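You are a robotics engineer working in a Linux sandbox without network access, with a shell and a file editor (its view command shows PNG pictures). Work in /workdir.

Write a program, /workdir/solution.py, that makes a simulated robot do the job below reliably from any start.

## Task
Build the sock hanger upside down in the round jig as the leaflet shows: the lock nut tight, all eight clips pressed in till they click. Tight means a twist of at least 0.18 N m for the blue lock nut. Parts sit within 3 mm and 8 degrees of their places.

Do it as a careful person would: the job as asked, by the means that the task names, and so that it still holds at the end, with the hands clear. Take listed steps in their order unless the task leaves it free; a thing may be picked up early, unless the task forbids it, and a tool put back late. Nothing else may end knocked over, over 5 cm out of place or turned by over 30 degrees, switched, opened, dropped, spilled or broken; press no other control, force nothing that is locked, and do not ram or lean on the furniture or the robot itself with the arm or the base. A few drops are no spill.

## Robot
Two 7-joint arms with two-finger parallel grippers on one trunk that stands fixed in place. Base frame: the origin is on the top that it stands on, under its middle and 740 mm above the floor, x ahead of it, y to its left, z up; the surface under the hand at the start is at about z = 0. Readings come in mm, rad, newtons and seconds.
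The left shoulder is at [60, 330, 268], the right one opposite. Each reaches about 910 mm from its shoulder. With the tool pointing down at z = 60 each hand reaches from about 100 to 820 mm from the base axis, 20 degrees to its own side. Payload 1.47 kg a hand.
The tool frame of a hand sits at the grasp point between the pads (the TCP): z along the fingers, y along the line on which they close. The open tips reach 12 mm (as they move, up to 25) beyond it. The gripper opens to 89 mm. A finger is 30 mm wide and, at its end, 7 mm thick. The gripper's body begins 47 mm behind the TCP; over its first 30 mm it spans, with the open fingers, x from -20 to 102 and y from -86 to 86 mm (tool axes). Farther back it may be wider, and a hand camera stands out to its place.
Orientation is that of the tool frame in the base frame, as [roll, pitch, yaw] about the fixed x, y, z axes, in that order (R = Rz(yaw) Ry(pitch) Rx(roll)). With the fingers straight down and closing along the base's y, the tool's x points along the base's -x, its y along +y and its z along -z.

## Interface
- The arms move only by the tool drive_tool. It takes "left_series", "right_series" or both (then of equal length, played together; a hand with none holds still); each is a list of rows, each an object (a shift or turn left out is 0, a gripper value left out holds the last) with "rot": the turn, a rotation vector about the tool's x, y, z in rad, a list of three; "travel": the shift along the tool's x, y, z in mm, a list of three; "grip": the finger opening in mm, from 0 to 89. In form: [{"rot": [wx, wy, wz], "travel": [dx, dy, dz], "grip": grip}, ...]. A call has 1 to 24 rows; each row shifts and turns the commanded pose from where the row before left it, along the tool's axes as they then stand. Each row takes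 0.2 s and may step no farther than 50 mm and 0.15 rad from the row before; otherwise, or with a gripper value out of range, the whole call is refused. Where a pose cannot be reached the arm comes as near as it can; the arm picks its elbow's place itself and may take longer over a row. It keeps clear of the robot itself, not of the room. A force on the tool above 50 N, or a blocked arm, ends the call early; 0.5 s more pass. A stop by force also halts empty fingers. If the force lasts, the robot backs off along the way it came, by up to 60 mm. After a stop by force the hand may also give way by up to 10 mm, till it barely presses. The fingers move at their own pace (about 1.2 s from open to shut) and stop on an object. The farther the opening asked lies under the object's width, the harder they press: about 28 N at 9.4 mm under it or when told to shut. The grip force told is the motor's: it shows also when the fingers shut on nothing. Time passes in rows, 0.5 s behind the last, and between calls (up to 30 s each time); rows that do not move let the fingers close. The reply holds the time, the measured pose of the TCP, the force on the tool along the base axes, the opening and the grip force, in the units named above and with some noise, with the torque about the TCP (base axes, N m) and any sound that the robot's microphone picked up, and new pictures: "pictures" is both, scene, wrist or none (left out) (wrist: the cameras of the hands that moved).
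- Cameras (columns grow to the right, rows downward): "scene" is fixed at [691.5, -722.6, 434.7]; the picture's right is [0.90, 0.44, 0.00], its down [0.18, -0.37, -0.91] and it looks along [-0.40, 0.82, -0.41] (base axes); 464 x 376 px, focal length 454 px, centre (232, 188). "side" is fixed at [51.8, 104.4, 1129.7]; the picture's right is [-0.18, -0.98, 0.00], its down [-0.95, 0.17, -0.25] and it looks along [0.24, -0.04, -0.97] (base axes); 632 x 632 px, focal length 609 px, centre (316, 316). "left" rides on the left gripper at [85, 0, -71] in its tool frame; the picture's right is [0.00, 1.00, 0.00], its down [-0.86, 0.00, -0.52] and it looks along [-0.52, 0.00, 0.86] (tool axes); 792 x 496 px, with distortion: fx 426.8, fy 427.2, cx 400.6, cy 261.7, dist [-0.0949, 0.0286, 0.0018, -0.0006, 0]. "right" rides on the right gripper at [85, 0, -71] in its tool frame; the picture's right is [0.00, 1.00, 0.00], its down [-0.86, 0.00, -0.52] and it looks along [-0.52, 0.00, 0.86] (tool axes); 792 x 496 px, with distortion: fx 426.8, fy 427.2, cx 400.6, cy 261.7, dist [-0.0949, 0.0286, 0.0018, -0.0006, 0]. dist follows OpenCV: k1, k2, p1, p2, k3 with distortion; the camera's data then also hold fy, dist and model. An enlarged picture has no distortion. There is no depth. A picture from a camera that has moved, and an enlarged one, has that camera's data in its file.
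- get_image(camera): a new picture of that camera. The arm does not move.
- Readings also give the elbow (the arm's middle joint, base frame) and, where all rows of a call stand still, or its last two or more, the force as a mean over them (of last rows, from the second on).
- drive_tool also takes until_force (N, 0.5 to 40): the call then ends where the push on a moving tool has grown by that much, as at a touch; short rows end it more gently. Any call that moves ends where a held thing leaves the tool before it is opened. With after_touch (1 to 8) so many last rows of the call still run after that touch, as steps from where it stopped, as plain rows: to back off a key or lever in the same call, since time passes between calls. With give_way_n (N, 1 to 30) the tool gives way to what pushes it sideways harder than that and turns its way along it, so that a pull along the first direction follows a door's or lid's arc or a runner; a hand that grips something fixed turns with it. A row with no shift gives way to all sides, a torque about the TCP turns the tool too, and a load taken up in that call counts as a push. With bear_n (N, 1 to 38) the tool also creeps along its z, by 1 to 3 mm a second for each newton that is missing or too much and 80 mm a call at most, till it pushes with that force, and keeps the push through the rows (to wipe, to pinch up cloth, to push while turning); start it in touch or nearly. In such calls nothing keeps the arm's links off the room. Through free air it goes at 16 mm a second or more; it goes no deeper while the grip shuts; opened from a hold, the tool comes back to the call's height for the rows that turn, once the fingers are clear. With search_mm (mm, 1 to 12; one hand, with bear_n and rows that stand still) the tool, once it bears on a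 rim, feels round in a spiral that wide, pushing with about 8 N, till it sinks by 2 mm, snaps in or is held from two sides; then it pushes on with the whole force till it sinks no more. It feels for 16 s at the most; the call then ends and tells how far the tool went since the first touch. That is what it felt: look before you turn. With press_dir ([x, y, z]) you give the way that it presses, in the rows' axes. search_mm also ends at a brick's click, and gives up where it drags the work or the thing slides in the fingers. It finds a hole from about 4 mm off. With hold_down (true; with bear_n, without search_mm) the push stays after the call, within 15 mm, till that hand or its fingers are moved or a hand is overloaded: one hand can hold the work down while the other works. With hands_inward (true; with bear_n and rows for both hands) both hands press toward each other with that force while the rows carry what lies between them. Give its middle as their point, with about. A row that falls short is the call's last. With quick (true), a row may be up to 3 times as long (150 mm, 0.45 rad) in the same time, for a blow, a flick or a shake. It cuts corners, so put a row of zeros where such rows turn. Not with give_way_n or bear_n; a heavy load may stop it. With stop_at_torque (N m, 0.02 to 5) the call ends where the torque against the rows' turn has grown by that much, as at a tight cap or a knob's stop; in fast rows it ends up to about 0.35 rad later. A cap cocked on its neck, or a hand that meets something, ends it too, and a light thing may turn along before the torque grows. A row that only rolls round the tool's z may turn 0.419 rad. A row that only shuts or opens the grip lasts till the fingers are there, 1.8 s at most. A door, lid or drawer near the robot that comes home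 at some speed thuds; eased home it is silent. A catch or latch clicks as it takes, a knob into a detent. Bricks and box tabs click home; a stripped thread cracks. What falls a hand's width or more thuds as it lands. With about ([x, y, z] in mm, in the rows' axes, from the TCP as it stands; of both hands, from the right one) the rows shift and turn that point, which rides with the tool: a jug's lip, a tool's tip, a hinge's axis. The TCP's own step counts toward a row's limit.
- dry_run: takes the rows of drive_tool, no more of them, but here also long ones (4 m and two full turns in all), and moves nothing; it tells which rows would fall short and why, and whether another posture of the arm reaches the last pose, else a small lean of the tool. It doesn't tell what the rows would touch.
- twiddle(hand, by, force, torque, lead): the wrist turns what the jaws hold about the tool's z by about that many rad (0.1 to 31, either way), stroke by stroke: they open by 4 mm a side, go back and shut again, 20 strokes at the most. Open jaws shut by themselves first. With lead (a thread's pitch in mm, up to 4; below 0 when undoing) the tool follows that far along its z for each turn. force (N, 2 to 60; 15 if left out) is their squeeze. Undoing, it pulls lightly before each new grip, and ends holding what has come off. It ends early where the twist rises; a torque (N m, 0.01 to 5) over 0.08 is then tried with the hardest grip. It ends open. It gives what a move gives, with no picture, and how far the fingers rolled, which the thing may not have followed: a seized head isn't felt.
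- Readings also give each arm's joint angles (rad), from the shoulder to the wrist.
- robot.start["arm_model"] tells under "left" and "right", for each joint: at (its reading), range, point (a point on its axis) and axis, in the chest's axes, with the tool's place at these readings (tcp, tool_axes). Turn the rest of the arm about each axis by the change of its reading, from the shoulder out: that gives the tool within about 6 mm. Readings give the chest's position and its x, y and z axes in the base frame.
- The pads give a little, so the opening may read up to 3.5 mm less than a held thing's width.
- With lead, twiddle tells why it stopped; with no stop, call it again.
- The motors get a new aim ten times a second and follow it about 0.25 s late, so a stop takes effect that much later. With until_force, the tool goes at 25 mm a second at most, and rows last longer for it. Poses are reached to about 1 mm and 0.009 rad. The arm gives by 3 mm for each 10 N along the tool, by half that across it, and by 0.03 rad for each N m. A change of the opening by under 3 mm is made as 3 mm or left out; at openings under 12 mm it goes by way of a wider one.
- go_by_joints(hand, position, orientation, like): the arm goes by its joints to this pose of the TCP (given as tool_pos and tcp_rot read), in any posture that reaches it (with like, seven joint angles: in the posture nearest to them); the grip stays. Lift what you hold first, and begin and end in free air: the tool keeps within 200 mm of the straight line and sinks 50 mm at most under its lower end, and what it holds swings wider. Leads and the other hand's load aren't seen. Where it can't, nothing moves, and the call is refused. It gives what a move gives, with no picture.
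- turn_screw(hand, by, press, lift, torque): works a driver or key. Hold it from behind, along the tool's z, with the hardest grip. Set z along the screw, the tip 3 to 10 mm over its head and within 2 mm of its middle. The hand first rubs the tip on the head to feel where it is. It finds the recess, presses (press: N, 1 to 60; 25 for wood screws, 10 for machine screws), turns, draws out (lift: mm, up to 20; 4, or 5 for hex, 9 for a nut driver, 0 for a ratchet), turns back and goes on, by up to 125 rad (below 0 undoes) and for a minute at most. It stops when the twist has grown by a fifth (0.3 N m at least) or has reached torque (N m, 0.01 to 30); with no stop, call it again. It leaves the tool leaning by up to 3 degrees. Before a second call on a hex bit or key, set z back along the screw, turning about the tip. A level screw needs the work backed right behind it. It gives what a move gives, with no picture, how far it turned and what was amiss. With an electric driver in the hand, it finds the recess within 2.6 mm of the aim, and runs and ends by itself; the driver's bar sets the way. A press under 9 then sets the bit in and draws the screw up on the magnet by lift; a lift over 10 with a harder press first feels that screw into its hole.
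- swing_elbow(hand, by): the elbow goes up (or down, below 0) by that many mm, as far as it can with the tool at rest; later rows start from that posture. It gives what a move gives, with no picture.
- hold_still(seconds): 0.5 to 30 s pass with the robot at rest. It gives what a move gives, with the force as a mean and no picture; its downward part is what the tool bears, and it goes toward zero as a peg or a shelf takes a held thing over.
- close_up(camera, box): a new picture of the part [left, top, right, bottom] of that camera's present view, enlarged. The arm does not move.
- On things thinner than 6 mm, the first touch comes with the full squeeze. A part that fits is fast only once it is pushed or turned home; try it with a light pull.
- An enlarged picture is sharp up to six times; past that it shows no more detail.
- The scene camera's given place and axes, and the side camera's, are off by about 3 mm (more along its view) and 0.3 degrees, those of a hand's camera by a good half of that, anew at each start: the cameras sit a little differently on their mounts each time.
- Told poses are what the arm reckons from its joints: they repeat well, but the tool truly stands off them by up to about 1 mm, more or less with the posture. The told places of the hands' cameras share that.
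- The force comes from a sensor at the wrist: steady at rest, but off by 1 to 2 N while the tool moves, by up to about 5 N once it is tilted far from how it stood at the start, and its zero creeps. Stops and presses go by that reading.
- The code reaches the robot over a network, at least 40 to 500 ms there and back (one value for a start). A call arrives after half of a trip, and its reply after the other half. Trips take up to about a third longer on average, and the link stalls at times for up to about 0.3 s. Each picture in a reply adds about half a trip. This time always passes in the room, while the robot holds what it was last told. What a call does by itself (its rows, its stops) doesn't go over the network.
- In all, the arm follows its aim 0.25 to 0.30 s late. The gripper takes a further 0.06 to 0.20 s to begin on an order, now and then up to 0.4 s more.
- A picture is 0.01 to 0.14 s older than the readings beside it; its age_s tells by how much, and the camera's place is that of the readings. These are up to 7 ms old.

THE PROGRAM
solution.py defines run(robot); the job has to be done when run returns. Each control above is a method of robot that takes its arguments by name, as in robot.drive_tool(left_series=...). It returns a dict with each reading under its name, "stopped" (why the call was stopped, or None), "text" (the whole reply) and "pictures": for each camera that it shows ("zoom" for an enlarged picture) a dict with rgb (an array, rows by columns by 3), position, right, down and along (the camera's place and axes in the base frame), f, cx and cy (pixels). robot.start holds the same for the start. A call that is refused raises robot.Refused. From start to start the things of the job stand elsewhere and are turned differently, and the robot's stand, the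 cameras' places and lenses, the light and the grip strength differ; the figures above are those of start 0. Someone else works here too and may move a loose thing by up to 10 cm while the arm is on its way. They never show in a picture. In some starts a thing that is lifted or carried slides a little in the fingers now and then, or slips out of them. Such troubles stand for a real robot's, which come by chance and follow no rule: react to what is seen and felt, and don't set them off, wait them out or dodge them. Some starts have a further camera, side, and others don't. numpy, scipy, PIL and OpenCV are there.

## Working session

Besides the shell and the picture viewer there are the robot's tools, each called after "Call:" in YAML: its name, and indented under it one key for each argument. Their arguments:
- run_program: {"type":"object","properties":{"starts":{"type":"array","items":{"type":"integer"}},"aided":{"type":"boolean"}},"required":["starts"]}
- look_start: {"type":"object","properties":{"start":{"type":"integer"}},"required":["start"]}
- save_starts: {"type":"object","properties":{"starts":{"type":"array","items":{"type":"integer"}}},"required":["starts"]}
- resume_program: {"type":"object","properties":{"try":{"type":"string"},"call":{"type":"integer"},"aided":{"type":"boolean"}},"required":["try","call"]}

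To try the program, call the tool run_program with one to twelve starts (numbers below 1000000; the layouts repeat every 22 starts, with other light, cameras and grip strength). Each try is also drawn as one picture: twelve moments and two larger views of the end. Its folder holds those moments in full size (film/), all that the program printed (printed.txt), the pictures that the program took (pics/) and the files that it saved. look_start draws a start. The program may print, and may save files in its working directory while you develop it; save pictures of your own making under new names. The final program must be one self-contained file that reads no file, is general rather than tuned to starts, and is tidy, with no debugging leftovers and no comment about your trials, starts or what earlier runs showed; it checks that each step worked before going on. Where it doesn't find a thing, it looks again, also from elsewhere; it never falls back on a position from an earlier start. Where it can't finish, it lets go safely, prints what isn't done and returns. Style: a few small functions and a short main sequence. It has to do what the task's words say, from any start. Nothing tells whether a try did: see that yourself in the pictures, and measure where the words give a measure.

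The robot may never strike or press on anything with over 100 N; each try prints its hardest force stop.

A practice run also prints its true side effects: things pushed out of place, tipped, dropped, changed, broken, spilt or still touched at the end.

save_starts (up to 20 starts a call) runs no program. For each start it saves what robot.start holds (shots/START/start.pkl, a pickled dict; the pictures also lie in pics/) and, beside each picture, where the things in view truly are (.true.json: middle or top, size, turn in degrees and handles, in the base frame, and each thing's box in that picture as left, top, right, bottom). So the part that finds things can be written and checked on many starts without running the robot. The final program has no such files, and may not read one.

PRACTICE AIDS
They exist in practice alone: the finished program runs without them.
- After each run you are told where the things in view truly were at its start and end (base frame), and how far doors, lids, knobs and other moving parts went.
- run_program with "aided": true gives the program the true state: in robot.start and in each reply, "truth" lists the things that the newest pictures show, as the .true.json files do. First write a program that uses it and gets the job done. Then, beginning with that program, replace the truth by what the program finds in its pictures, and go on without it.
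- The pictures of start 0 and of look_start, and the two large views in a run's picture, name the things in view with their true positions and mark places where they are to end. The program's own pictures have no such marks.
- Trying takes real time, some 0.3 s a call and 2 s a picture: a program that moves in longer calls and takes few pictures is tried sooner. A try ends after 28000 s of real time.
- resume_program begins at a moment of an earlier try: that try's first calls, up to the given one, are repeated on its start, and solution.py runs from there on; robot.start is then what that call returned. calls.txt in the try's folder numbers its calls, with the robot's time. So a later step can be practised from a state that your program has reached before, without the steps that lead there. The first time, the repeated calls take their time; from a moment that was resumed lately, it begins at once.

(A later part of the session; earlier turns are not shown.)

```bash
cd /workdir; cat dev/p7_job.py; cat dev/dbg.py
```

```text
# ---------------------------------------------------------------- the job

HUB_SEAT, NUT_SEAT, THREAD_TOP, FLANGE = 62.0, 80.0, 89.0, 4.0
PITCH, STROKE = 1.5, 2.0
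LEAST_TWIST, SNUG_TWIST, FULL_TWIST = 0.2, 0.24, 0.33
SETBACKS = 40
LEAD = PITCH * STROKE / (2 * np.pi)


def fit_hook(bench, kind):
    seat = fetch(bench, kind, [level((0, 0, JIG_TOP), yaw) for yaw in BOTH_WAYS])
    insert(bench, lambda: seat)
    release(bench, seat)


def fit_hub(bench, kind):
    """Sets the hub on the hook's square, and slides both to the middle of the slot."""
    hook, = of_kind(bench.built, HOOKS)
    seat = fetch(bench, kind, [level((0, 0, HUB_SEAT), yaw) for yaw in QUARTERS])
    insert(bench, lambda: level((*hook.pose[:2, 3], HUB_SEAT), yaw_of(seat) + wrap(yaw_of(hook.pose), np.pi / 2) / 2), [hook])
    hand = bench.hand
    hand.move(raised(hand.jig @ seat, 0.5) @ inv(hand.load.held), step=1)
    hook.pose[:2, 3] = 0
    release(bench, seat)


def arm_seat(spoke, hub=np.eye(4)):
    """An arm's seat, from its pin on the hub through its fork on the jig."""
    outward = spoke * np.pi / 4
    pin = hub[:3, 3] + PIN_CIRCLE * unit(outward + wrap(yaw_of(hub), np.pi / 2))
    fork = (PIN_CIRCLE + arm_length(spoke_colour(spoke)) - 19) * unit(outward)
    return level((*pin[:2], REST_TOP), bearing(fork - pin))


def spoke_of(pose):
    return round(bearing(pose[:3, 3]) / (np.pi / 4)) % 8


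def fit_arm(bench, kind):
    hub, = of_kind(bench.built, HUBS)
    free = {spoke for spoke in range(8) if spoke_colour(spoke) == kind.colour} - {spoke_of(arm.pose) for arm in of_kind(bench.built, kind)}
    spoke = spoke_of(fetch(bench, kind, [arm_seat(spoke, hub.pose) for spoke in free]))
    insert(bench, lambda: arm_seat(spoke, hub.pose), [hub])
    release(bench, arm_seat(spoke, hub.pose))


def fit_nut(bench, kind):
    """Sets the nut on the top of the thread."""
    hub, = of_kind(bench.built, HUBS)
    seat = fetch(bench, kind, [level((0, 0, NUT_SEAT), yaw) for yaw in TWELFTHS])
    insert(bench, lambda: level((*hub.pose[:2, 3], NUT_SEAT), yaw_of(seat)))
    release(bench, level((*hub.pose[:2, 3], THREAD_TOP), yaw_of(seat)), fast=True)


def check_arms(bench, nut):
    """Looks whether an arm has jumped off its pin or out of its fork as the thread caught."""
    (hub,), arms = of_kind(bench.built, HUBS), of_kind(bench.built, *ARM_KINDS.values())
    views = bench.views_round(apply(bench.hand.jig, (0, 0, NUT_SEAT)))
    if len(views) < 2:
        raise Trouble("the arms could not be looked over")
    bench.measure(views, [nut])
    hub.pose[:2, 3] = nut.pose[:2, 3]
    for arm in arms:
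        arm.pose = seat = arm_seat(spoke_of(arm.pose), hub.pose)
        score, = bench.measure(views, [arm], slack=FREE)[1]
        ends = [(0, 0, 4), (arm_length(arm.kind.colour), 0, 4)]
        stray, arm.pose = norm(apply(arm.pose, ends) - apply(seat, ends), axis=1).max(), seat
        if score < 0.38 or stray > 3.3:
            bench.unseat(arm)


def over_nut(hand, height):
    """The tool pose, its tips at a height over the nut's seat, whose fingers centre the nut along the slot."""
    poses = [hand.jig @ tool_down((0, 0, NUT_SEAT + height + tip_reach(29)), heading) for heading in (np.pi / 2, -np.pi / 2)]
    return min(poses, key=lambda pose: abs(hand.twist(pose)))


def grip_nut(bench, nut, roll=0.0, along=0.0):
    """Takes hold of the nut on its thread, with the wrist rolled by an angle and shifted along the slot."""
    hand = bench.hand
    goal = over_nut(hand, max(nut.pose[2, 3] - NUT_SEAT, 0) + FLANGE + 2) @ pose_of(turn=(0, 0, roll))
    goal = shifted(goal, along * hand.jig[:3, 0])
    if norm((hand.pose - goal)[:3, 3]) > 10:
        hand.grip(48)
        bench.go(raised(goal, 20))
    hand.move(goal, step=4, until_force=8)
    hand.grip(0)


def run_down(bench, nut):
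    """Runs the nut down, centring it at each stroke, till it is snug; feels whether its flange is then down."""
    hand = bench.hand
    while nut.pose[2, 3] > NUT_SEAT - 5:
        grip_nut(bench, nut)
        nut.pose[2, 3] -= LEAD
        if "rose to the torque" in hand.call("twiddle", hand=hand.side, by=STROKE, lead=PITCH, torque=SNUG_TWIST)["text"]:
            hand.move(raised(over_nut(hand, 0), (hand.pose - over_nut(hand, 0))[2, 3]), step=3)
            hand.move(over_nut(hand, FLANGE - 5), step=1, until_force=3)
            gap = (hand.pose - over_nut(hand, FLANGE))[2, 3] + tip_reach(29) - tip_reach(hand.width)
            hand.move(raised(hand.pose, 3), step=3)
            return gap < 1.6
    return False


def tighten(bench, nut):
    """Turns the snug nut on in small steps, reading the twist at rest after each; tells whether it is tight."""
    hand, twists = bench.hand, [0]
    grip_nut(bench, nut)
    zero = hand.read("torque")[2]
    while len(twists) < 18 and min(twists[-2:]) < FULL_TWIST:
        hand.drive([{"rot": [0, 0, 0.03]}, {}, {}])
        twists.append(hand.read("torque")[2] - zero)
    return max(twists) > LEAST_TWIST


def take_off(bench, nut):
    """Rolls the nut back past the top of its thread and lifts it off."""
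    hand, roll = bench.hand, 0.6 * STROKE
    while nut.pose[2, 3] < THREAD_TOP + LEAD / 2:
        hand.grip(48)
        grip_nut(bench, nut, roll)
        hand.move(raised(hand.pose, LEAD) @ pose_of(turn=(0, 0, -2 * roll)))
        nut.pose[2, 3] += LEAD
    bench.built.remove(nut)
    hand.load = Load(NUTS, NUTS.grasps[0], inv(NUTS.grasps[0].tool))
    hand.move(raised(hand.pose, 20), step=2)


def lock(bench, nut):
    """Tightens the nut if all arms are in their seats. If they aren't, or it doesn't run down, it comes off again."""
    hand = bench.use(NUTS.side)
    check_arms(bench, nut)
    if next_kind(bench) is not CLIPS or not run_down(bench, nut) or not tighten(bench, nut):
        take_off(bench, nut)
        raise Trouble("the lock nut had to come off again")
    bench.locked, nut.pose[2, 3] = True, NUT_SEAT
    hand.grip(48)
    hand.move(backed(hand.pose, 45), step=10)


def socket_of(arm):
    return arm.pose @ pose_of((arm_length(arm.kind.colour), 0, 15))


def place_of(part):
    """Where the leaflet wants the nut or a clip, turned as it is."""
    spoke = spoke_of(part.pose)
    radius = PIN_CIRCLE + arm_length(spoke_colour(spoke)) if part.kind is CLIPS else 0
    return level(radius * unit(spoke * np.pi / 4) + (0, 0, part.pose[2, 3]), yaw_of(part.pose))


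def press(hand):
    """Presses the held clip, ever harder, till it clicks; tells whether it did."""
    for force in (12, 18, 24, 30, 34, 38):
        if "snap" not in hand.heard:
            hand.bear(force, give_way_n=1.5)
    hand.ease()
    return "snap" in hand.heard


def fit_clip(bench, kind):
    """Fits a clip in a free socket. One that has fallen over is first stood in a socket, to be taken from above."""
    taken = {spoke_of(clip.pose) for clip in of_kind(bench.built, kind)}
    arms = {spoke_of(arm.pose): arm for arm in of_kind(bench.built, *ARM_KINDS.values()) if spoke_of(arm.pose) not in taken}
    lying = not queue(bench, kind)[0].upright
    seat = fetch(bench, kind, [socket_of(arm) @ level((0, 0, 0), yaw) for arm in arms.values() for yaw in (TWELFTHS if lying else BOTH_WAYS)])
    hand, arm = bench.hand, arms[spoke_of(seat)]
    hand.heard = ""
    insert(bench, lambda: level(socket_of(arm)[:3, 3], yaw_of(seat)), [arm])
    seat = level(socket_of(arm)[:3, 3], yaw_of(seat))
    if not ("snap" in hand.heard if lying else press(hand)):
        bench.lost.append((kind, apply(hand.jig, seat[:3, 3])))
        let_go(hand)
        raise Trouble("the clip stands in its socket but has not clicked")
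    seat = place_of(Part(kind, seat))
    hand.move(shifted(hand.pose, (hand.jig @ seat - hand.pose @ hand.load.held)[:3, 3] * (1, 1, 0)), step=1)
    release(bench, seat, fast=True)


STEPS = {HOOKS: fit_hook, HUBS: fit_hub, ARM_KINDS["teal"]: fit_arm, ARM_KINDS["orange"]: fit_arm, NUTS: fit_nut, CLIPS: fit_clip}


def unfitted(bench, kind):
    return kind.count - len(of_kind(bench.built, kind))


def next_kind(bench):
    """The kind that the leaflet asks for next, or None.

    The arms make one step. Strays come first, from the top; then the outer ones, which make room for the inner.
    """
    kind, arms = next((kind for kind in KINDS if unfitted(bench, kind)), None), of_kind(bench.loose, *ARM_KINDS.values())
    if kind in ARM_KINDS.values() and arms:
        shoulder = bench.hands[kind.side].shoulder
        return max(arms, key=lambda arm: (not arm.cornered, arm.stray * arm.middle[2], norm(arm.middle - shoulder))).kind
    return kind


def advance(bench):
    """Puts right what the last step left, and takes the next one."""
    if bench.hand and bench.hand.load:
        lay_down(bench)
    if of_kind(bench.built, NUTS) and not bench.locked:
        return lock(bench, *of_kind(bench.built, NUTS))
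    bench.recover()
    bench.use(next_kind(bench).side)
    kind = next_kind(bench)
    STEPS[kind](bench, kind)


def build(bench, refusal):
    """Takes step after step till all is fitted, and tries again where one doesn't work."""
    for _ in range(SETBACKS):
        try:
            while next_kind(bench):
                advance(bench)
            return
        except (Trouble, refusal) as trouble:
            print(f"Trying again: {trouble}.")
    raise DeadEnd("too many steps did not work")


def offsets(bench):
    """How far the nut and the clips, which hold the arms' two ends, are seen from their places."""
    parts = of_kind(bench.built, NUTS) + of_kind(bench.built, CLIPS)
    for part in parts:
        part.pose = place_of(part)
    scores = bench.measure(bench.views_round(apply(bench.hand.jig, (0, 0, 85)), 280), parts)[1]
    return [norm((part.pose - place_of(part))[:2, 3]) if score > 0.45 else np.inf for part, score in zip(parts, scores)]


def finish(bench):
    """Looks the work over, and slides it by its nut to the middle of the slot if it has drifted; tells what is amiss."""
    hand, (nut,), along = bench.use("right"), of_kind(bench.built, NUTS), 0.0
    centre, *clips = offsets(bench)
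    for _ in range(5):
        if abs(nut.pose[0, 3]) > 0.6:
            along = np.clip(along - 0.6 * nut.pose[0, 3], -4, 4)
            grip_nut(bench, nut, along=along)
            hand.grip(48)
            hand.move(backed(hand.pose, 45), step=10)
            centre, *clips = offsets(bench)
    return ["the lock nut is out of place"] * int(centre > 3) + ["a clip or its arm is out of place" for clip in clips if clip > 3]


def leave(bench, refusal):
    """Lets go of what is in hand and takes the hands away."""
    for hand in sorted(bench.hands.values(), key=lambda hand: hand is not bench.hand):
        try:
            if hand.load:
                lay_down(bench)
        except (Trouble, DeadEnd, refusal):
            hand.load = None
            hand.grip(89)
        try:
            hand.park()
        except (Trouble, refusal) as trouble:
            print(f"The {hand.side} hand could not be parked: {trouble}.")


def run(robot):
    bench = Bench(robot)
    try:
        build(bench, robot.Refused)
        faults = finish(bench)
    except (Trouble, DeadEnd, robot.Refused) as trouble:
        faults = [str(trouble)] + [f"{unfitted(bench, kind)} x {kind.name} not fitted" for kind in KINDS if unfitted(bench, kind)]
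        faults += [] if bench.locked else ["the lock nut is not tight"]
    leave(bench, robot.Refused)
    print("Not done: " + "; ".join(faults) + "." if faults else "The sock hanger is built.")


# ================================================================ development only
import pickle, sys, traceback, time, random
np.set_printoptions(precision=2, suppress=True, linewidth=200)
_print = print
def print(*a): (log if "Trying" in str(a[0]) else _print)(*a)
_log = open("log.txt", "w"); _n = [0, 0]; _drop = {}; _rng = random.Random(1)
def log(*a):
    _print(*[round(float(x), 2) if isinstance(x, (float, np.floating)) else x for x in a], file=_log, flush=True)
def six(p): return "[%.2f %.2f %.2f | %.2f %.2f %.2f]" % (*p[:3, 3], *np.degrees(turn_of(p)))
_names = {id(v): k for k, v in list(globals().items()) if isinstance(v, Shape)}; _names.update({id(v): k for k, v in ARMS.items()})
_call = Hand.call
def call(self, control, **a):
    try: _call(self, control, **a)
    except Trouble: _n[1] += 1; log("  DROP call", _n[1], self.state["time_s"], self.read("tool_pos"), self.state["text"].split("chest axes")[-1][52:].replace("\n", " ")); raise
    r = self.state; _n[1] += 1
    rows = a.get(self.side + "_series", []); extra = {k: v for k, v in a.items() if "series" not in k and k not in ("press_dir", "hand")}
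    snd = [l for l in r["text"].split("\n") if not l.startswith(("left", "right", "chest", "time_s", "head")) and l.strip()]
    if r["stopped"] or snd or set(extra) - {"pictures"} or any(x.get("grip")==0 for x in rows):
        log("  .", self.side[0], r["time_s"], control[:5], len(rows), extra, self.read("tool_pos"), "F", self.read("ft_force"), "T", self.read("torque"), "w", self.width, "J3 %.1f" % self.read("joint angles")[2], " ".join(snd).replace("the force on the tool changed by as much as was asked; the commanded pose now lies on the row's line, as far along as the tool got","TOUCH")[:600])
    return r
Hand.call = call
_look = Hand.look
def look(self):
    v = _look(self); _n[0] += 1; v.name = "v%03d" % _n[0]
    p = dict(v.lens); p.update(error=self.camera_error, gains=self.gains, tool=self.pose, width=self.width, jig=self.jig)
    p["rgb"] = cv2.imencode(".png", p["rgb"][:, :, ::-1])[1]; pickle.dump(p, open(v.name + ".pkl", "wb"))
    log("look", v.name, self.side, self.state["time_s"], self.read("tool_pos"), "hd %.0f" % np.degrees(heading_of(self.pose)), "J", self.read("joint angles").round(1))
    return v
Hand.look = look
_fit = fit
def fit(views, shape, guess, *a, **k):
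    p, s = _fit(views, shape, guess, *a, **k); who = sys._getframe(1).f_code.co_name
    if who not in ("spot", "spot_jig", "calibrate", "spot_fallen", "best_with"):
        cov = a[1] if len(a) > 1 else k.get("covers", ())
        m = match(views[0], shape, p, cov, .8); g = np.full(len(m[0]), 9.); g[m[3]] = abs(misfit(views[0], p, m))
        pickle.dump((_names.get(id(shape)), p, views[0].project(apply(p, m[0])), g, guess), open(views[0].name + ".fit", "ab"))
        log("   fit", who, _names.get(id(shape)), "%.2f n%d" % (s, len(g)), "d", six(inv(guess) @ p))
    return p, s
def traced(cls, name, after):
    f = getattr(cls, name) if cls else globals()[name]
    def g(*a, **k):
        t = time.process_time(); r = f(*a, **k); traced.t = time.process_time() - t; after(r, *a, **k); return r
    setattr(cls, name, g) if cls else globals().__setitem__(name, g)
def _fallen(r, views, shape, colour, stances, centre, known, hints):
    pickle.dump(([v.name for v in views], _names[id(shape)], centre, [(_names[id(s)], p) for s, p in known], r), open(views[0].name + ".search", "wb"))
    log("SEARCH", views[0].name, len(views), _names[id(shape)], centre, "score", r[1], "" if r[0] is None else "at %s tilt %.0f" % (apply(r[0], shape.middle), np.degrees(tilt_of(r[0]))), "cpu", traced.t)
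traced(None, "spot_fallen", _fallen)
traced(None, "spot_leaflet", lambda r, v, j: log("leaflet", None if r is None else six(r), traced.t))
traced(None, "calibrate", lambda r, h, *a: log("calib", h.side, six(h.jig), h.camera_error[:3], h.camera_error[3:] * 1000))
traced(Bench, "survey", lambda r, b, k: log("survey", [(p.kind.name, *p.middle[:2].round().tolist(), round(np.degrees(yaw_of(p.pose)))) for p in b.loose if p.kind in k]))
traced(None, "release", lambda r, b, *a, **k: log("BUILT", b.built[-1].kind.name, six(b.built[-1].pose)))
traced(None, "plan", lambda r, b, p, s=(): log("plan", p.kind.name, p.middle.round(), len(s), r and "lean %.0f -> %s" % (np.degrees(lean_of(p.pose @ r[0].tool)), "table" if r[1] is None else "%.0f" % np.degrees(lean_of(r[1] @ r[0].tool))), "cpu", traced.t))
traced(None, "line_up", lambda r, b, *a: log("   over", (b.hand.pose @ b.hand.load.held - r)[:3, 3], np.degrees(turn_of(inv(r) @ b.hand.pose @ b.hand.load.held))))
traced(None, "lay_down", lambda r, b: log("LAID", b.lost[-1][1], "lean %.0f" % np.degrees(lean_of(b.hand.pose))))
_shapes = {k: v for k, v in list(globals().items()) if isinstance(v, Shape)}; _shapes.update(ARMS)
def _snap(b):
    P = lambda ps: [(KINDS.index(p.kind), p.pose.tolist(), p.stray) for p in ps]; L = lambda x: None if x is None else np.asarray(x).tolist()
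    ld = b.hand and b.hand.load
    return dict(hands={s: [L(x) for x in (h.gains, h.camera_error, h.mount, h.shoulder, h.jig)] for s, h in b.hands.items()},
        fixtures=[(_names[id(s)], L(p)) for s, p in b.fixtures], loose=P(b.loose), built=P(b.built), lost=[(KINDS.index(k), L(p)) for k, p in b.lost],
        hand=b.hand and b.hand.side, jig=L(b.jig), locked=b.locked,
        load=ld and (KINDS.index(ld.kind), L(ld.grasp.tool), float(ld.grasp.width), float(ld.grasp.opening), L(ld.held)))
_advance = advance
def advance(b):
    open("snap%04d.txt" % _n[1], "w").write(repr(_snap(b))); log("ADVANCE", _n[1], len(b.built))
    return _advance(b)
_binit = Bench.__init__
def binit(b, robot):
    if not SNAP: return _binit(b, robot)
    A = lambda x: None if x is None else np.array(x, float); P = lambda ps: [Part(KINDS[k], A(p), s) for k, p, s in ps]
    b.vacant, b.hands, b.loose, b.built, b.lost = [], {}, P(SNAP["loose"]), P(SNAP["built"]), [(KINDS[k], A(p)) for k, p in SNAP["lost"]]
    st = robot.start if "left_tool_pos" in robot.start else robot.hold_still(seconds=0.5)
    for s, v in SNAP["hands"].items():
        h = b.hands[s] = Hand.__new__(Hand); h.robot, h.side, h.lost, h.state, h.sign = robot, s, b.lost, st, 1 if s == "left" else -1
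        h.gains, h.camera_error, h.mount, h.shoulder, h.jig = map(A, v); h.berth = tool_down((330, 450 * h.sign, 280), 0); h.aim, h.load, h.heard, h.failed = h.pose, None, "", []
        h.tall = np.vstack([apply(A(p), LEAFLET.cloud[::5]) for n, p in SNAP["fixtures"] if n == "LEAFLET"] + [np.zeros((0, 3))])
    b.fixtures = [(_shapes[n], A(p)) for n, p in SNAP["fixtures"]]; b.hand, b.jig, b.locked = b.hands.get(SNAP["hand"]), A(SNAP["jig"]), SNAP["locked"]
    if SNAP["load"]:
        k, t, w, o, held = SNAP["load"]; b.hand.load = Load(KINDS[k], Grasp(A(t), w, o, 0), A(held))
    _n[1] = CALL; PRELUDE(b)
Bench.__init__ = binit
SNAP, CALL = None, 0
def PRELUDE(b): pass
def _reaches(r, h, g, *a):
    _n[1] += 1
    if not r: log("   reaches", r, g[:3, 3], "twist %.2f lean %.0f wrist %.0f" % (h.twist(g), np.degrees(lean_of(g)), norm(h.wrist(g)[:2])))
traced(Hand, "reaches", _reaches)
_init = Trouble.__init__
def init(self, *a): _init(self, *a); log("TROUBLE", *a)
Trouble.__init__ = init
_travel = Hand.travel
def travel(self, goal, clear):
    if self.load and sys._getframe(2).f_code.co_name == "insert":
        k = self.load.kind.colour if self.load.kind.colour != "pale" else self.load.kind.name; _drop[k] = _drop.get(k, 0) + 1
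        if _drop[k] in DROPS.get(k, ()):
            h = self.height_over(clear, goal); self.move(raised(self.pose, max(h - self.pose[2, 3], 0)))
            w = self.way(self.pose, raised(goal, max(h - goal[2, 3], 0)), 20, True); t = _rng.uniform(0.02, TMAX)
            if t > 1: _travel(self, goal, clear)
            else: self.move(w[int(t * (len(w) - 1))], 40, True)
            log("TEST DROP", k, t); load, self.load = self.load, None
            self.grip(self.width + 8); self.load = load; self.grip(0)
    return _travel(self, goal, clear)
Hand.travel = travel
_run = run
def run(robot):
    t = time.process_time(); _rng.seed(str(robot.start.get("left_tool_pos")))
    try: _run(robot)
    except Exception: log(traceback.format_exc()); print("EXC", traceback.format_exc()[-250:])
    log("cpu", time.process_time() - t)
DROPS, TMAX = {}, 0.5
traced(None, "offsets", lambda r, b: log("FINAL", np.round(r, 1), [(*(p.pose - place_of(p))[:2, 3].round(1).tolist(),) for p in of_kind(b.built, NUTS)]))
traced(None, "insert", lambda r, b, s, *a: log("height", (b.hand.pose @ b.hand.load.held - b.hand.jig @ s())[2, 3]))
traced(None, "run_down", lambda r, b, n: log("flange", r, n.pose[2, 3]))
_tighten = tighten
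def tighten(b, n):
    T, d = [], b.hand.drive
    def drive(*a, **k): r = d(*a, **k); T.append(b.hand.read("torque")[2]); return r
    b.hand.drive = drive
    try: r = _tighten(b, n)
    finally: del b.hand.drive
    log("TIGHTEN", r, np.round(T, 2)); return r
```

```bash
cd /workdir; grep -n "TROUBLE\|DROP\|BUILT\|SEARCH\|LAID\|ADVANCE\|height\|^plan" runs/054_start68/log.txt | sed -n '30,140p' | cut -c1-200
```

```text
176:height -0.65
181:BUILT teal arm [18.50 0.11 71.99 | -0.00 -0.01 -0.35]
182:ADVANCE 222 7
183:plan teal arm [188. 162.   7.] 3 lean 8 -> 8 cpu 0.14
197:height 0.09
202:BUILT teal arm [-23.60 -0.40 72.01 | -0.01 0.00 179.85]
203:ADVANCE 246 8
204:plan teal arm [290. 295.   8.] 2 lean 0 -> 0 cpu 1.28
218:height -0.83
223:BUILT teal arm [-1.88 20.31 72.00 | 0.00 -0.00 88.87]
224:ADVANCE 270 9
225:plan teal arm [377. 239.   7.] 1 lean 0 -> 0 cpu 0.85
243:height -1.22
248:BUILT teal arm [-2.02 -21.50 72.00 | 0.00 0.00 -88.89]
249:ADVANCE 296 10
250:plan lock nut [457. 277.  11.] 12 lean 0 -> 0 cpu 2.41
266:height 8.63
271:BUILT lock nut [-1.87 -0.76 89.00 | 0.01 -0.00 -178.93]
272:ADVANCE 319 11
297:TROUBLE the lock nut had to come off again
299:ADVANCE 340 9
302:LAID [360.  360.   10.5] lean 0
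309:SEARCH v057 4 NUT [360.  360.   10.5] score 0.83 at [360.52 358.51  10.9 ] tilt 0 cpu 1.43
316:SEARCH v061 4 orange [326.34  89.44  79.48] score 0.5 at [353.21 123.24  63.7 ] tilt 176 cpu 9.13
317:plan orange arm [353. 123.  64.] 0 None cpu 2.94
318:plan orange arm [353. 123.  64.] 0 None cpu 3.47
319:TROUBLE the orange arm lies where it can't be taken
321:ADVANCE 377 9
322:plan orange arm [353. 123.  64.] 0 None cpu 3.01
323:plan orange arm [353. 123.  64.] 0 None cpu 3.42
324:TROUBLE the orange arm lies where it can't be taken
326:ADVANCE 379 9
333:SEARCH v065 4 orange [353.21 123.24  63.7 ] score 0.77 at [353.48 123.05  63.78] tilt 176 cpu 2.73
334:plan orange arm [353. 123.  64.] 0 lean 16 -> table cpu 3.0
341:LAID [480.   280.    16.77] lean 52
342:TROUBLE the orange arm could not go straight to a seat
344:ADVANCE 412 9
796:SEARCH v074 4 orange [ 340. -380.    0.] score 0.0  cpu 0.2
803:SEARCH v078 4 orange [ 530. -380.    0.] score 0.0  cpu 0.26
810:SEARCH v082 4 orange [ 150. -380.    0.] score 0.0  cpu 0.22
817:SEARCH v086 4 orange [ 340. -570.    0.] score 0.0  cpu 0.21
824:SEARCH v090 4 orange [ 530. -570.    0.] score 0.0  cpu 0.27
831:SEARCH v094 4 orange [ 150. -570.    0.] score 0.0  cpu 0.2
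```

```bash
cd /workdir; grep -n "TROUBLE\|DROP\|BUILT\|SEARCH\|LAID\|height\|^plan" runs/054_start67/log.txt | sed -n '30,140p' | cut -c1-200; tail -12 runs/054_start67/log.txt | cut -c1-400
```

```text
245:plan teal arm [425. 268.   8.] 1 lean 0 -> 0 cpu 0.92
259:height 0.69
264:BUILT teal arm [-25.11 -1.16 72.01 | -0.01 0.00 179.44]
266:plan lock nut [504. 258.  11.] 12 lean 0 -> 0 cpu 2.48
282:height 9.24
287:BUILT lock nut [-3.70 -0.84 89.00 | 0.01 0.00 -88.89]
313:TROUBLE the lock nut had to come off again
318:LAID [360.  360.   10.5] lean 0
325:SEARCH v056 4 NUT [360.  360.   10.5] score 0.83 at [360.83 356.92  11.22] tilt 0 cpu 1.39
332:SEARCH v060 4 teal [364.87 121.6   79.57] score 0.69 at [365.31 128.18  82.99] tilt 4 cpu 9.05
333:plan teal arm [365. 128.  83.] 1 lean 4 -> 0 cpu 1.04
344:height 0.26
349:BUILT teal arm [18.92 -0.05 71.99 | -0.00 -0.01 -0.30]
352:plan lock nut [361. 357.  11.] 12 lean 0 -> 0 cpu 2.12
365:height 8.67
370:BUILT lock nut [-1.91 -0.46 89.00 | 0.01 0.00 -89.22]
396:TROUBLE the lock nut had to come off again
401:LAID [360.  360.   10.5] lean 0
408:SEARCH v072 4 NUT [360.  360.   10.5] score 0.82 at [360.59 358.6   10.88] tilt 0 cpu 1.5
415:SEARCH v076 4 orange [323.82   8.27  79.57] score 0.22 at [336.13  26.05  78.17] tilt 163 cpu 7.16
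422:SEARCH v080 4 orange [340.   0.   0.] score 0.21 at [336.95  24.92  81.39] tilt 168 cpu 7.56
429:SEARCH v084 4 orange [364.66  50.08   0.07] score 0.71 at [325.01  89.77  63.46] tilt 159 cpu 6.44
430:plan orange arm [325.  90.  63.] 0 None cpu 3.09
431:plan orange arm [325.  90.  63.] 0 None cpu 4.36
432:TROUBLE the orange arm lies where it can't be taken
435:plan orange arm [325.  90.  63.] 0 None cpu 3.85
436:plan orange arm [325.  90.  63.] 0 None cpu 4.02
437:TROUBLE the orange arm lies where it can't be taken
446:SEARCH v088 4 orange [325.01  89.77  63.46] score 0.76 at [328.64  86.34  63.97] tilt 163 cpu 9.54
447:plan orange arm [329.  86.  64.] 0 None cpu 3.66
448:plan orange arm [329.  86.  64.] 0 None cpu 4.8
449:TROUBLE the orange arm lies where it can't be taken
452:plan orange arm [329.  86.  64.] 0 None cpu 3.49
453:plan orange arm [329.  86.  64.] 0 None cpu 4.33
454:TROUBLE the orange arm lies where it can't be taken
463:SEARCH v092 4 orange [328.64  86.34  63.97] score 0.42 at [303.77 -18.54  60.58] tilt 106 cpu 7.29
470:SEARCH v096 4 orange [364.66  50.08   0.07] score 0.77 at [326.46  90.67  63.29] tilt 158 cpu 7.73
472:plan orange arm [326.  91.  63.] 0 None cpu 4.12
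473:plan orange arm [326.  91.  63.] 0 None cpu 5.38
474:TROUBLE the orange arm lies where it can't be taken
477:plan orange arm [326.  91.  63.] 0 None cpu 3.54
478:plan orange arm [326.  91.  63.] 0 None cpu 4.93
479:TROUBLE the orange arm lies where it can't be taken
488:SEARCH v100 4 orange [326.46  90.67  63.29] score 0.18 at [302.33 -23.31  71.56] tilt 107 cpu 6.72
495:SEARCH v104 4 orange [364.66  50.08   0.07] score 0.61 at [326.39  90.62  62.83] tilt 156 cpu 11.34
496:plan orange arm [326.  91.  63.] 0 None cpu 3.52
497:plan orange arm [326.  91.  63.] 0 None cpu 4.42
498:TROUBLE the orange arm lies where it can't be taken
501:plan orange arm [326.  91.  63.] 0 None cpu 3.59
502:plan orange arm [326.  91.  63.] 0 None cpu 4.52
503:TROUBLE the orange arm lies where it can't be taken
512:SEARCH v108 4 orange [326.39  90.62  62.83] score 0.19 at [335.92  24.32  77.63] tilt 88 cpu 7.34
519:SEARCH v112 4 orange [364.66  50.08   0.07] score 0.73 at [325.48  89.22  63.38] tilt 159 cpu 7.57
520:plan orange arm [325.  89.  63.] 0 None cpu 3.41
521:plan orange arm [325.  89.  63.] 0 None cpu 5.09
522:TROUBLE the orange arm lies where it can't be taken
525:plan orange arm [325.  89.  63.] 0 None cpu 3.64
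526:plan orange arm [325.  89.  63.] 0 None cpu 4.34
527:TROUBLE the orange arm lies where it can't be taken
536:SEARCH v116 4 orange [325.48  89.22  63.38] score 0.73 at [328.24  86.52  64.23] tilt 163 cpu 6.19
537:plan orange arm [328.  87.  64.] 0 None cpu 2.99
538:plan orange arm [328.  87.  64.] 0 None cpu 4.51
539:TROUBLE the orange arm lies where it can't be taken
542:plan orange arm [328.  87.  64.] 0 None cpu 3.11
543:plan orange arm [328.  87.  64.] 0 None cpu 4.23
544:TROUBLE the orange arm lies where it can't be taken
553:SEARCH v120 4 orange [328.24  86.52  64.23] score 0.64 at [326.19  88.47  63.43] tilt 160 cpu 8.45
554:plan orange arm [326.  88.  63.] 0 None cpu 2.85
555:plan orange arm [326.  88.  63.] 0 None cpu 4.19
556:TROUBLE the orange arm lies where it can't be taken
559:plan orange arm [326.  88.  63.] 0 None cpu 2.94
560:plan orange arm [326.  88.  63.] 0 None cpu 3.7
561:TROUBLE the orange arm lies where it can't be taken
570:SEARCH v124 4 orange [326.19  88.47  63.43] score 0.77 at [332.22  82.43  63.82] tilt 161 cpu 6.23
571:plan orange arm [332.  82.  64.] 0 None cpu 3.05
572:plan orange arm [332.  82.  64.] 0 None cpu 4.08
573:TROUBLE the orange arm lies where it can't be taken
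576:plan orange arm [332.  82.  64.] 0 None cpu 3.25
577:plan orange arm [332.  82.  64.] 0 None cpu 4.13
578:TROUBLE the orange arm lies where it can't be taken
587:SEARCH v128 4 orange [332.22  82.43  63.82] score 0.68 at [336.65  80.78  63.17] tilt 154 cpu 7.9
588:plan orange arm [337.  81.  63.] 0 None cpu 3.16
589:plan orange arm [337.  81.  63.] 0 None cpu 3.99
590:TROUBLE the orange arm lies where it can't be taken
593:plan orange arm [337.  81.  63.] 0 None cpu 3.3
594:plan orange arm [337.  81.  63.] 0 None cpu 4.01
595:TROUBLE the orange arm lies where it can't be taken
604:SEARCH v132 4 orange [336.65  80.78  63.17] score 0.41 at [328.85  84.51  64.79] tilt 152 cpu 9.25
611:SEARCH v136 4 orange [364.66  50.08   0.07] score 0.7 at [325.18  89.63  63.57] tilt 159 cpu 6.3
612:plan orange arm [325.  90.  64.] 0 None cpu 2.84
613:plan orange arm [325.  90.  64.] 0 None cpu 3.79
614:TROUBLE the orange arm lies where it can't be taken
617:plan orange arm [325.  90.  64.] 0 None cpu 2.96
618:plan orange arm [325.  90.  64.] 0 None cpu 3.63
619:TROUBLE the orange arm lies where it can't be taken
628:SEARCH v140 4 orange [325.18  89.63  63.57] score 0.75 at [327.48  88.22  64.21] tilt 176 cpu 5.96
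629:plan orange arm [327.  88.  64.] 0 None cpu 2.93
630:plan orange arm [327.  88.  64.] 0 None cpu 3.89
631:TROUBLE the orange arm lies where it can't be taken
634:plan orange arm [327.  88.  64.] 0 None cpu 3.11
635:plan orange arm [327.  88.  64.] 0 None cpu 3.98
636:TROUBLE the orange arm lies where it can't be taken
645:SEARCH v144 4 orange [327.48  88.22  64.21] score 0.72 at [396.03  18.69  63.77] tilt 161 cpu 8.78
646:plan orange arm [396.  19.  64.] 0 None cpu 3.3
647:plan orange arm [396.  19.  64.] 0 None cpu 4.07
648:TROUBLE the orange arm lies where it can't be taken
651:plan orange arm [396.  19.  64.] 0 None cpu 3.15
652:plan orange arm [396.  19.  64.] 0 None cpu 3.83
653:TROUBLE the orange arm lies where it can't be taken
662:SEARCH v148 4 orange [396.03  18.69  63.77] score 0.55 at [325.42  87.91  66.25] tilt 20 cpu 7.87
664:plan orange arm [325.  88.  66.] 1 None cpu 0.26
  . l 1736.4 drive 4 {'until_force': 12} [300.7 108.7  87. ] F [-1.4  0.5  2.2] T [ 0.1   0.08 -0.33] w 36.0 J3 0.4 stopped in row 2 (left hand): TOUCH
  . l 1737.9 drive 3 {'until_force': 12} [300.6 108.8  87. ] F [ 8.1 -6.   1.4] T [ 0.18  0.05 -0.25] w 36.0 J3 0.4 
  . l 1739.2 drive 4 {'until_force': 12} [300.1 109.   87.5] F [-4.1  1.4  4.9] T [0.18 0.2  0.09] w 36.0 J3 0.4 stopped in row 2 (left hand): TOUCH
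  . l 1740.5 drive 2 {'until_force': 12} [300.1 109.   87.5] F [ 5.6 -6.8 -4.2] T [ 0.14  0.11 -0.19] w 35.6 J3 0.4 
  . l 1742.4 drive 2 {} [300.  109.1  87.9] F [-1.3 -1.2  2.9] T [0.56 0.32 0.2 ] w 35.6 J3 0.4 stops so far: 1, the hardest at 61 N stopped in row 2 (left hand): the force on the tool passed its limit at 61 N (the readings are from after the stop); the commanded pose is now the measured one
TROUBLE the left hand was stopped: stopped in row 2 (left hand): the force on the tool passed its limit at 61 N (the readings are from after the stop); the commanded pose is now the measured one
  . l 1744.3 drive 1 {} [300.2 109.   88. ] F [-0.2  0.5  1.8] T [-0.02  0.05 -0.02] w 88.4 J3 0.4 stops so far: 1, the hardest at 61 N
  . l 1746.7 drive 7 {} [299.8 109.2 272.5] F [-0.3  0.2  1.6] T [-0.02  0.07 -0.03] w 88.4 J3 0.1 stops so far: 1, the hardest at 61 N
  . l 1752.5 drive 24 {} [340.6 426.2 278.8] F [-0.5  0.1  1.5] T [-0.01 -0.07 -0.02] w 88.4 J3 -0.1 stops so far: 1, the hardest at 61 N
  . l 1753.8 drive 2 {} [328.3 449.9 279.5] F [-0.3  0.2  1.6] T [-0.03 -0.04 -0.02] w 88.4 J3 -0.1 stops so far: 1, the hardest at 61 N
  . r 1754.9 drive 1 {} [ 329.3 -450.2  280.3] F [ 0.9 -0.9 -0.6] T [ 0.16  0.1  -0.02] w 72.8 J3 -0.6 stops so far: 1, the hardest at 61 N
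cpu 404.25
```

```bash
cd /workdir; sed -n '308,320p' runs/054_start68/calls.txt | cut -c1-300; sed -n '249,300p' runs/054_start68/log.txt | cut -c1-260; cat dev/pop_test.py; sed -n '334,400p' runs/054_start68/log.txt | cut -c1-220
```

```text
308 536.8 s drive_tool
309 540.1 s drive_tool
310 541.0 s drive_tool
311 541.9 s drive_tool
312 543.1 s drive_tool
313 544.1 s drive_tool
314 545.0 s drive_tool
315 547.0 s drive_tool
316 548.7 s drive_tool
317 551.4 s drive_tool
318 552.5 s drive_tool
319 553.4 s drive_tool
320 555.2 s drive_tool
ADVANCE 296 10
plan lock nut [457. 277.  11.] 12 lean 0 -> 0 cpu 2.41
look v050 left 527.3 [457.7 276.9  80.8] hd 5 J [ 0.1  0.   0.   2.5 -0.   0.6  0.2]
   fit inspect NUT 0.69 n153 d [-0.33 -0.30 0.11 | 0.00 0.01 6.71]
   fit inspect NUT 0.64 n153 d [0.35 0.32 0.10 | -0.01 -0.01 5.43]
  . l 531.9 drive 7 {'until_force': 4} [456.8 276.   30.8] F [ 0.4  0.2 -0.4] T [-0.03  0.06  0.  ] w 45.2 J3 0.0 
  . l 533.4 drive 1 {} [456.7 276.   30.6] F [ 0.4  0.5 -0.2] T [-0.08  0.06  0.  ] w 28.4 J3 0.0 
  . l 535.3 drive 6 {'until_force': 12} [456.5 276.   56.9] F [ 0.4  0.2 -0.7] T [-0.03  0.07 -0.01] w 28.4 J3 0.0 
look v051 left 541.9 [366.1  48.3 139.2] hd -90 J [ 0.5 -0.1  0.3  2.4  0.   0.8 -0.8]
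   fit measure_load NUT 0.65 n113 d [0.82 0.27 0.00 | 0.01 0.01 0.01]
   fit measure_load NUT 0.67 n114 d [0.57 0.29 -0.03 | 0.10 0.90 -0.09]
   fit measure_load NUT 0.64 n114 d [0.41 0.28 5.79 | 0.09 0.93 -0.17]
   fit measure_load NUT 0.66 n114 d [-1.26 0.28 1.98 | 0.12 10.43 0.04]
   fit measure_load NUT 0.66 n114 d [2.27 0.27 2.15 | 0.13 -8.60 -0.25]
   fit measure JIG 1.00 n144 d [0.01 0.03 0.03 | 0.00 -0.00 -0.03]
   over [ 0.42 -0.26 19.31] [ 0.1  -0.51 -0.16]
  . l 547.0 drive 10 {'until_force': 4} [364.9  50.  119.6] F [-0.1  0.3  0.2] T [-0.01  0.06  0.01] w 28.4 J3 0.3 stopped in row 6 (left hand): TOUCH
height 8.63
  . l 551.4 drive 10 {'until_force': 12} [365.6  49.6 164.5] F [ 0.1  0.6 -0.5] T [-0.08  0.02  0.  ] w 34.4 J3 0.3 
look v052 left 553.4 [365.6  49.6 164.4] hd -90 J [ 0.5 -0.1  0.3  2.3  0.   0.9 -0.9]
   fit measure JIG 1.00 n155 d [-0.02 -0.02 0.02 | 0.00 -0.00 -0.06]
   fit measure NUT 0.74 n155 d [-0.03 -0.29 0.00 | 0.00 0.01 1.07]
BUILT lock nut [-1.87 -0.76 89.00 | 0.01 -0.00 -178.93]
ADVANCE 319 11
look v053 left 559.0 [317.1  36.  232.4] hd -163 J [ 0.6 -0.3  0.2  2.3  0.1  1.1 -2. ]
look v054 left 563.0 [369.8   0.9 232. ] hd -83 J [ 0.5 -0.1  0.3  2.1  0.   1.1 -0.6]
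look v055 left 567.0 [414.8  47.2 231.8] hd -2 J [ 0.4 -0.1  0.3  2.1  0.   1.1  0.6]
look v056 left 571.3 [376.   98.8 232.5] hd 78 J [ 0.3 -0.3  0.3  2.3  0.1  1.1  1.9]
   fit measure JIG 0.87 n147 d [0.12 0.10 -0.28 | 0.01 -0.01 -0.01]
   fit measure NUT 0.66 n153 d [-0.11 0.04 -0.00 | -0.00 0.01 0.85]
   fit measure JIG 0.87 n148 d [0.12 0.10 -0.28 | 0.01 -0.01 -0.01]
   fit measure orange 0.63 n178 d [0.22 -0.30 -0.50 | -0.08 -0.16 0.92]
   fit measure JIG 0.87 n148 d [0.12 0.10 -0.28 | 0.01 -0.01 -0.01]
   fit measure orange 0.64 n117 d [0.26 -0.22 0.05 | 0.46 0.26 -0.18]
   fit measure JIG 0.87 n148 d [0.12 0.10 -0.28 | 0.01 -0.01 -0.01]
   fit measure orange 0.09 n173 d [1.23 8.86 0.16 | 0.47 -2.79 -9.68]
   fit measure JIG 0.87 n168 d [0.12 0.10 -0.28 | 0.01 -0.01 -0.01]
   fit measure orange 0.65 n141 d [0.42 -0.13 -0.11 | 0.57 0.28 -0.34]
   fit measure JIG 0.87 n171 d [0.12 0.10 -0.28 | 0.01 -0.01 -0.01]
   fit measure teal 0.74 n142 d [0.67 0.19 -1.13 | 4.72 -0.53 0.21]
   fit measure JIG 0.84 n195 d [0.13 0.12 -0.29 | 0.01 -0.01 -0.01]
   fit measure teal 0.71 n186 d [0.41 0.11 -1.37 | -3.09 -0.40 -0.21]
   fit measure JIG 0.84 n197 d [0.13 0.12 -0.29 | 0.01 -0.01 -0.01]
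   fit measure teal 0.65 n207 d [0.72 0.29 -1.05 | 0.88 -0.54 0.09]
   fit measure JIG 0.84 n197 d [0.13 0.12 -0.29 | 0.01 -0.01 -0.01]
   fit measure teal 0.69 n135 d [0.69 0.43 -1.08 | 0.26 -0.39 -0.05]
  . l 584.3 drive 5 {'until_force': 8} [364.5  50.7 119.2] F [ 0.3  0.5 -0.3] T [-0.07  0.05  0.  ] w 47.6 J3 0.2 
  . l 585.8 drive 1 {} [364.6  50.6 119.6] F [ 0.1  0.5 -0.2] T [-0.09  0.04  0.  ] w 28.8 J3 0.2 
TROUBLE the lock nut had to come off again
Trying again: the lock nut had to come off again.
ADVANCE 340 9
  . l 601.0 drive 7 {'until_force': 3} [360.6 359.6  31. ] F [ 0.1  0.2 -0.4] T [-0.03  0.03  0.  ] w 28.8 J3 -0.2 
SETBACKS = 200
VARIANTS, CYCLES = "A", 18
_v = {"n": 0, "now": None}
_move = Hand.move
def move(self, goal, step=30, curved=False, **o):
    if self.load and self.load.kind is NUTS and step == 2.5 and o.get("until_force") == 4:
        v = _v["now"] = VARIANTS[_v["n"] % len(VARIANTS)]; _v["n"] += 1
        if v == "B":
            _move(self, raised(goal, 5 + 12), 2.5, **o)
            return _move(self, raised(goal, 10), 0.3, until_force=1.5)
        if v == "C":
            s = 1.3 * unit(_rng.uniform(0, 7)); _move(self, shifted(self.pose, s), 2); goal = shifted(goal, s)
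        if v == "E":
            a = _v["n"] * 1.1; centre = self.pose @ self.load.held @ pose_of((0, 0, 3))
            turn = level(centre[:3, 3]) @ pose_of(turn=np.radians(2.3) * unit(a)) @ level(-centre[:3, 3])
            new = turn @ self.pose; goal = shifted(new, (goal - self.pose)[:3, 3]); _move(self, new, 2); _move(self, new, 2); log("TILT", np.degrees(a) % 360)
        if v == "D":
            return _move(self, raised(goal, 5 + 11.3), 2.5, **o)
    return _move(self, goal, step, curved, **o)
Hand.move = move
def lock(bench, nut):
    hand = bench.use("left")
    T = hand.robot.get_image(camera="scene").get("truth", [])
    T = T if isinstance(T, list) else sum(T.values(), [])
    arms = [apply(inv(hand.jig), t["centre"]) for t in T if " arm" in t["name"]]
    off = [min(norm(a - (r * unit(k * np.pi / 4) + (0, 0, 79.5))) for k, r in enumerate((75.3, 57.3) * 4)) for a in arms]
    bad = len(arms) < 8 or max(off) > 5.5
    log("CYCLE", _v["n"], _v["now"], "POP" if bad else "ok", np.round(off, 1), nut.pose[:2, 3], [(t["name"][:4], t["centre"], t["yaw"], t["tilt"]) for t in T if "hook" in t["name"] or "hub" in t["name"] or "nut" in t["name"]])
    if _v["n"] >= CYCLES: raise DeadEnd("test over")
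    if bad: check_arms(bench, nut)
    take_off(bench, nut)
    if next_kind(bench) is not NUTS: raise Trouble("the lock nut had to come off again")
    hub, = of_kind(bench.built, HUBS); hub.pose[:2, 3] = nut.pose[:2, 3]
    roll = (2.0, -1.2, 1.5, -2.2, 0.8, 2.3)[_v["n"] % 6]
    yaw = yaw_of(inv(hand.jig) @ over_nut(hand, 0) @ pose_of(turn=(0, 0, roll)) @ hand.load.held); log("TILT", roll + 1.2)
    insert(bench, lambda: level((*hub.pose[:2, 3], NUT_SEAT), yaw))
    release(bench, level((*hub.pose[:2, 3], THREAD_TOP), yaw), fast=True)
plan orange arm [353. 123.  64.] 0 lean 16 -> table cpu 3.0
  . l 706.6 drive 8 {'until_force': 4} [354.3 124.8  87.7] F [ 0.   0.3 -0.2] T [-0.06  0.01 -0.01] w 32.0 J3 -1.0 
  . l 708.1 drive 1 {} [358.2 124.4  89.6] F [4.9 0.  0.9] T [-0.09 -0.04  0.21] w 16.8 J3 -1.0 
  . l 709.6 drive 4 {'until_force': 12} [348.9 125.3 100.8] F [-10.1   1.2  -3.4] T [-0.18  0.26  0.35] w 8.8 J3 -0.9 
  . l 717.9 drive 7 {'until_force': 3} [462.7 276.4  32.3] F [ 0.3 -0.2 -1.8] T [-0.01 -0.18  0.02] w 8.0 J3 0.5 
  . l 720.8 drive 4 {'until_force': 12} [443.1 277.8  31. ] F [ 1.3 -0.8  0.6] T [-0.03 -0.25  0.02] w 26.8 J3 0.5 
  . l 724.2 drive 10 {'until_force': 12} [407.3 281.   58.3] F [ 0.4 -0.2 -1.4] T [ 0.01 -0.15  0.01] w 27.2 J3 -0.1 
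LAID [480.   280.    16.77] lean 52
TROUBLE the orange arm could not go straight to a seat
Trying again: the orange arm could not go straight to a seat.
ADVANCE 412 9
   reaches False [460.75 326.   196.87] twist 1.99 lean 0 wrist 401
   reaches False [498.97 335.64 223.83] twist 1.97 lean 0 wrist 439
   reaches False [537.2  345.29 250.79] twist 1.95 lean 0 wrist 477
   reaches False [575.42 354.93 277.74] twist 1.93 lean 0 wrist 516
   reaches False [613.65 364.57 304.7 ] twist 1.92 lean 0 wrist 555
   reaches False [522.06 306.79 196.87] twist 0.63 lean 0 wrist 463
   reaches False [580.39 310.38 223.83] twist 0.62 lean 0 wrist 521
   reaches False [638.72 313.97 250.79] twist 0.61 lean 0 wrist 579
   reaches False [697.05 317.56 277.74] twist 0.60 lean 0 wrist 637
   reaches False [755.38 321.14 304.7 ] twist 0.59 lean 0 wrist 695
   reaches False [513.55 243.11 196.87] twist -0.63 lean 0 wrist 462
   reaches False [569.33 225.85 223.83] twist -0.62 lean 0 wrist 520
   reaches False [625.12 208.6  250.79] twist -0.61 lean 0 wrist 578
   reaches False [680.9  191.35 277.74] twist -0.60 lean 0 wrist 636
   reaches False [736.68 174.09 304.7 ] twist -0.59 lean 0 wrist 694
   reaches False [449.35 240.67 196.87] twist -1.99 lean 0 wrist 399
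   reaches False [484.16 222.38 223.83] twist -1.97 lean 0 wrist 438
   reaches False [518.97 204.1  250.79] twist -1.95 lean 0 wrist 476
   reaches False [553.78 185.82 277.74] twist -1.93 lean 0 wrist 514
   reaches False [588.59 167.53 304.7 ] twist -1.92 lean 0 wrist 553
   reaches False [518.85 238.61 196.87] twist 2.01 lean 0 wrist 468
   reaches False [471.91 267.3  223.83] twist 1.96 lean 0 wrist 417
   reaches False [424.96 295.99 250.79] twist 1.90 lean 0 wrist 367
   reaches False [378.02 324.67 277.74] twist 1.83 lean 0 wrist 318
   reaches False [331.07 353.36 304.7 ] twist 1.72 lean 0 wrist 272
   reaches False [576.01 209.24 196.87] twist 0.64 lean 0 wrist 530
   reaches False [547.84 228.55 223.83] twist 0.62 lean 0 wrist 498
   reaches False [519.68 247.85 250.79] twist 0.59 lean 0 wrist 467
   reaches False [491.51 267.15 277.74] twist 0.56 lean 0 wrist 436
   reaches False [463.35 286.45 304.7 ] twist 0.52 lean 0 wrist 406
   reaches False [556.78 147.93 196.87] twist -0.64 lean 0 wrist 529
   reaches False [522.56 147.13 223.83] twist -0.61 lean 0 wrist 497
   reaches False [488.34 146.33 250.79] twist -0.58 lean 0 wrist 466
   reaches False [454.11 145.53 277.74] twist -0.55 lean 0 wrist 435
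   reaches False [419.89 144.73 304.7 ] twist -0.51 lean 0 wrist 405
   reaches False [493.1  156.46 196.87] twist -2.01 lean 0 wrist 467
   reaches False [438.04 158.21 223.83] twist -1.96 lean 0 wrist 415
   reaches False [382.97 159.96 250.79] twist -1.90 lean 0 wrist 365
   reaches False [327.91 161.71 277.74] twist -1.83 lean 0 wrist 316
   reaches False [272.85 163.46 304.7 ] twist -1.73 lean 0 wrist 270
   reaches False [500.99 420.56 196.87] twist 2.00 lean 0 wrist 450
   reaches False [446.61 428.95 223.83] twist 1.96 lean 0 wrist 399
   reaches False [392.24 437.34 250.79] twist 1.89 lean 0 wrist 349
   reaches False [337.87 445.73 277.74] twist 1.81 lean 0 wrist 301
   reaches False [283.49 454.11 304.7 ] twist 1.70 lean 0 wrist 256
   reaches False [565.04 415.48 196.87] twist 0.64 lean 0 wrist 512
   reaches False [531.61 422.44 223.83] twist 0.61 lean 0 wrist 481
   reaches False [498.19 429.41 250.79] twist 0.58 lean 0 wrist 449
   reaches False [464.76 436.37 277.74] twist 0.55 lean 0 wrist 419
   reaches False [431.33 443.33 304.7 ] twist 0.51 lean 0 wrist 388
   reaches False [570.92 351.5  196.87] twist -0.64 lean 0 wrist 511
   reaches False [539.65 337.58 223.83] twist -0.61 lean 0 wrist 480
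   reaches False [508.38 323.65 250.79] twist -0.58 lean 0 wrist 448
   reaches False [477.11 309.73 277.74] twist -0.55 lean 0 wrist 418
   reaches False [445.83 295.8  304.7 ] twist -0.51 lean 0 wrist 387
   reaches False [508.87 334.83 196.87] twist -2.00 lean 0 wrist 449
```

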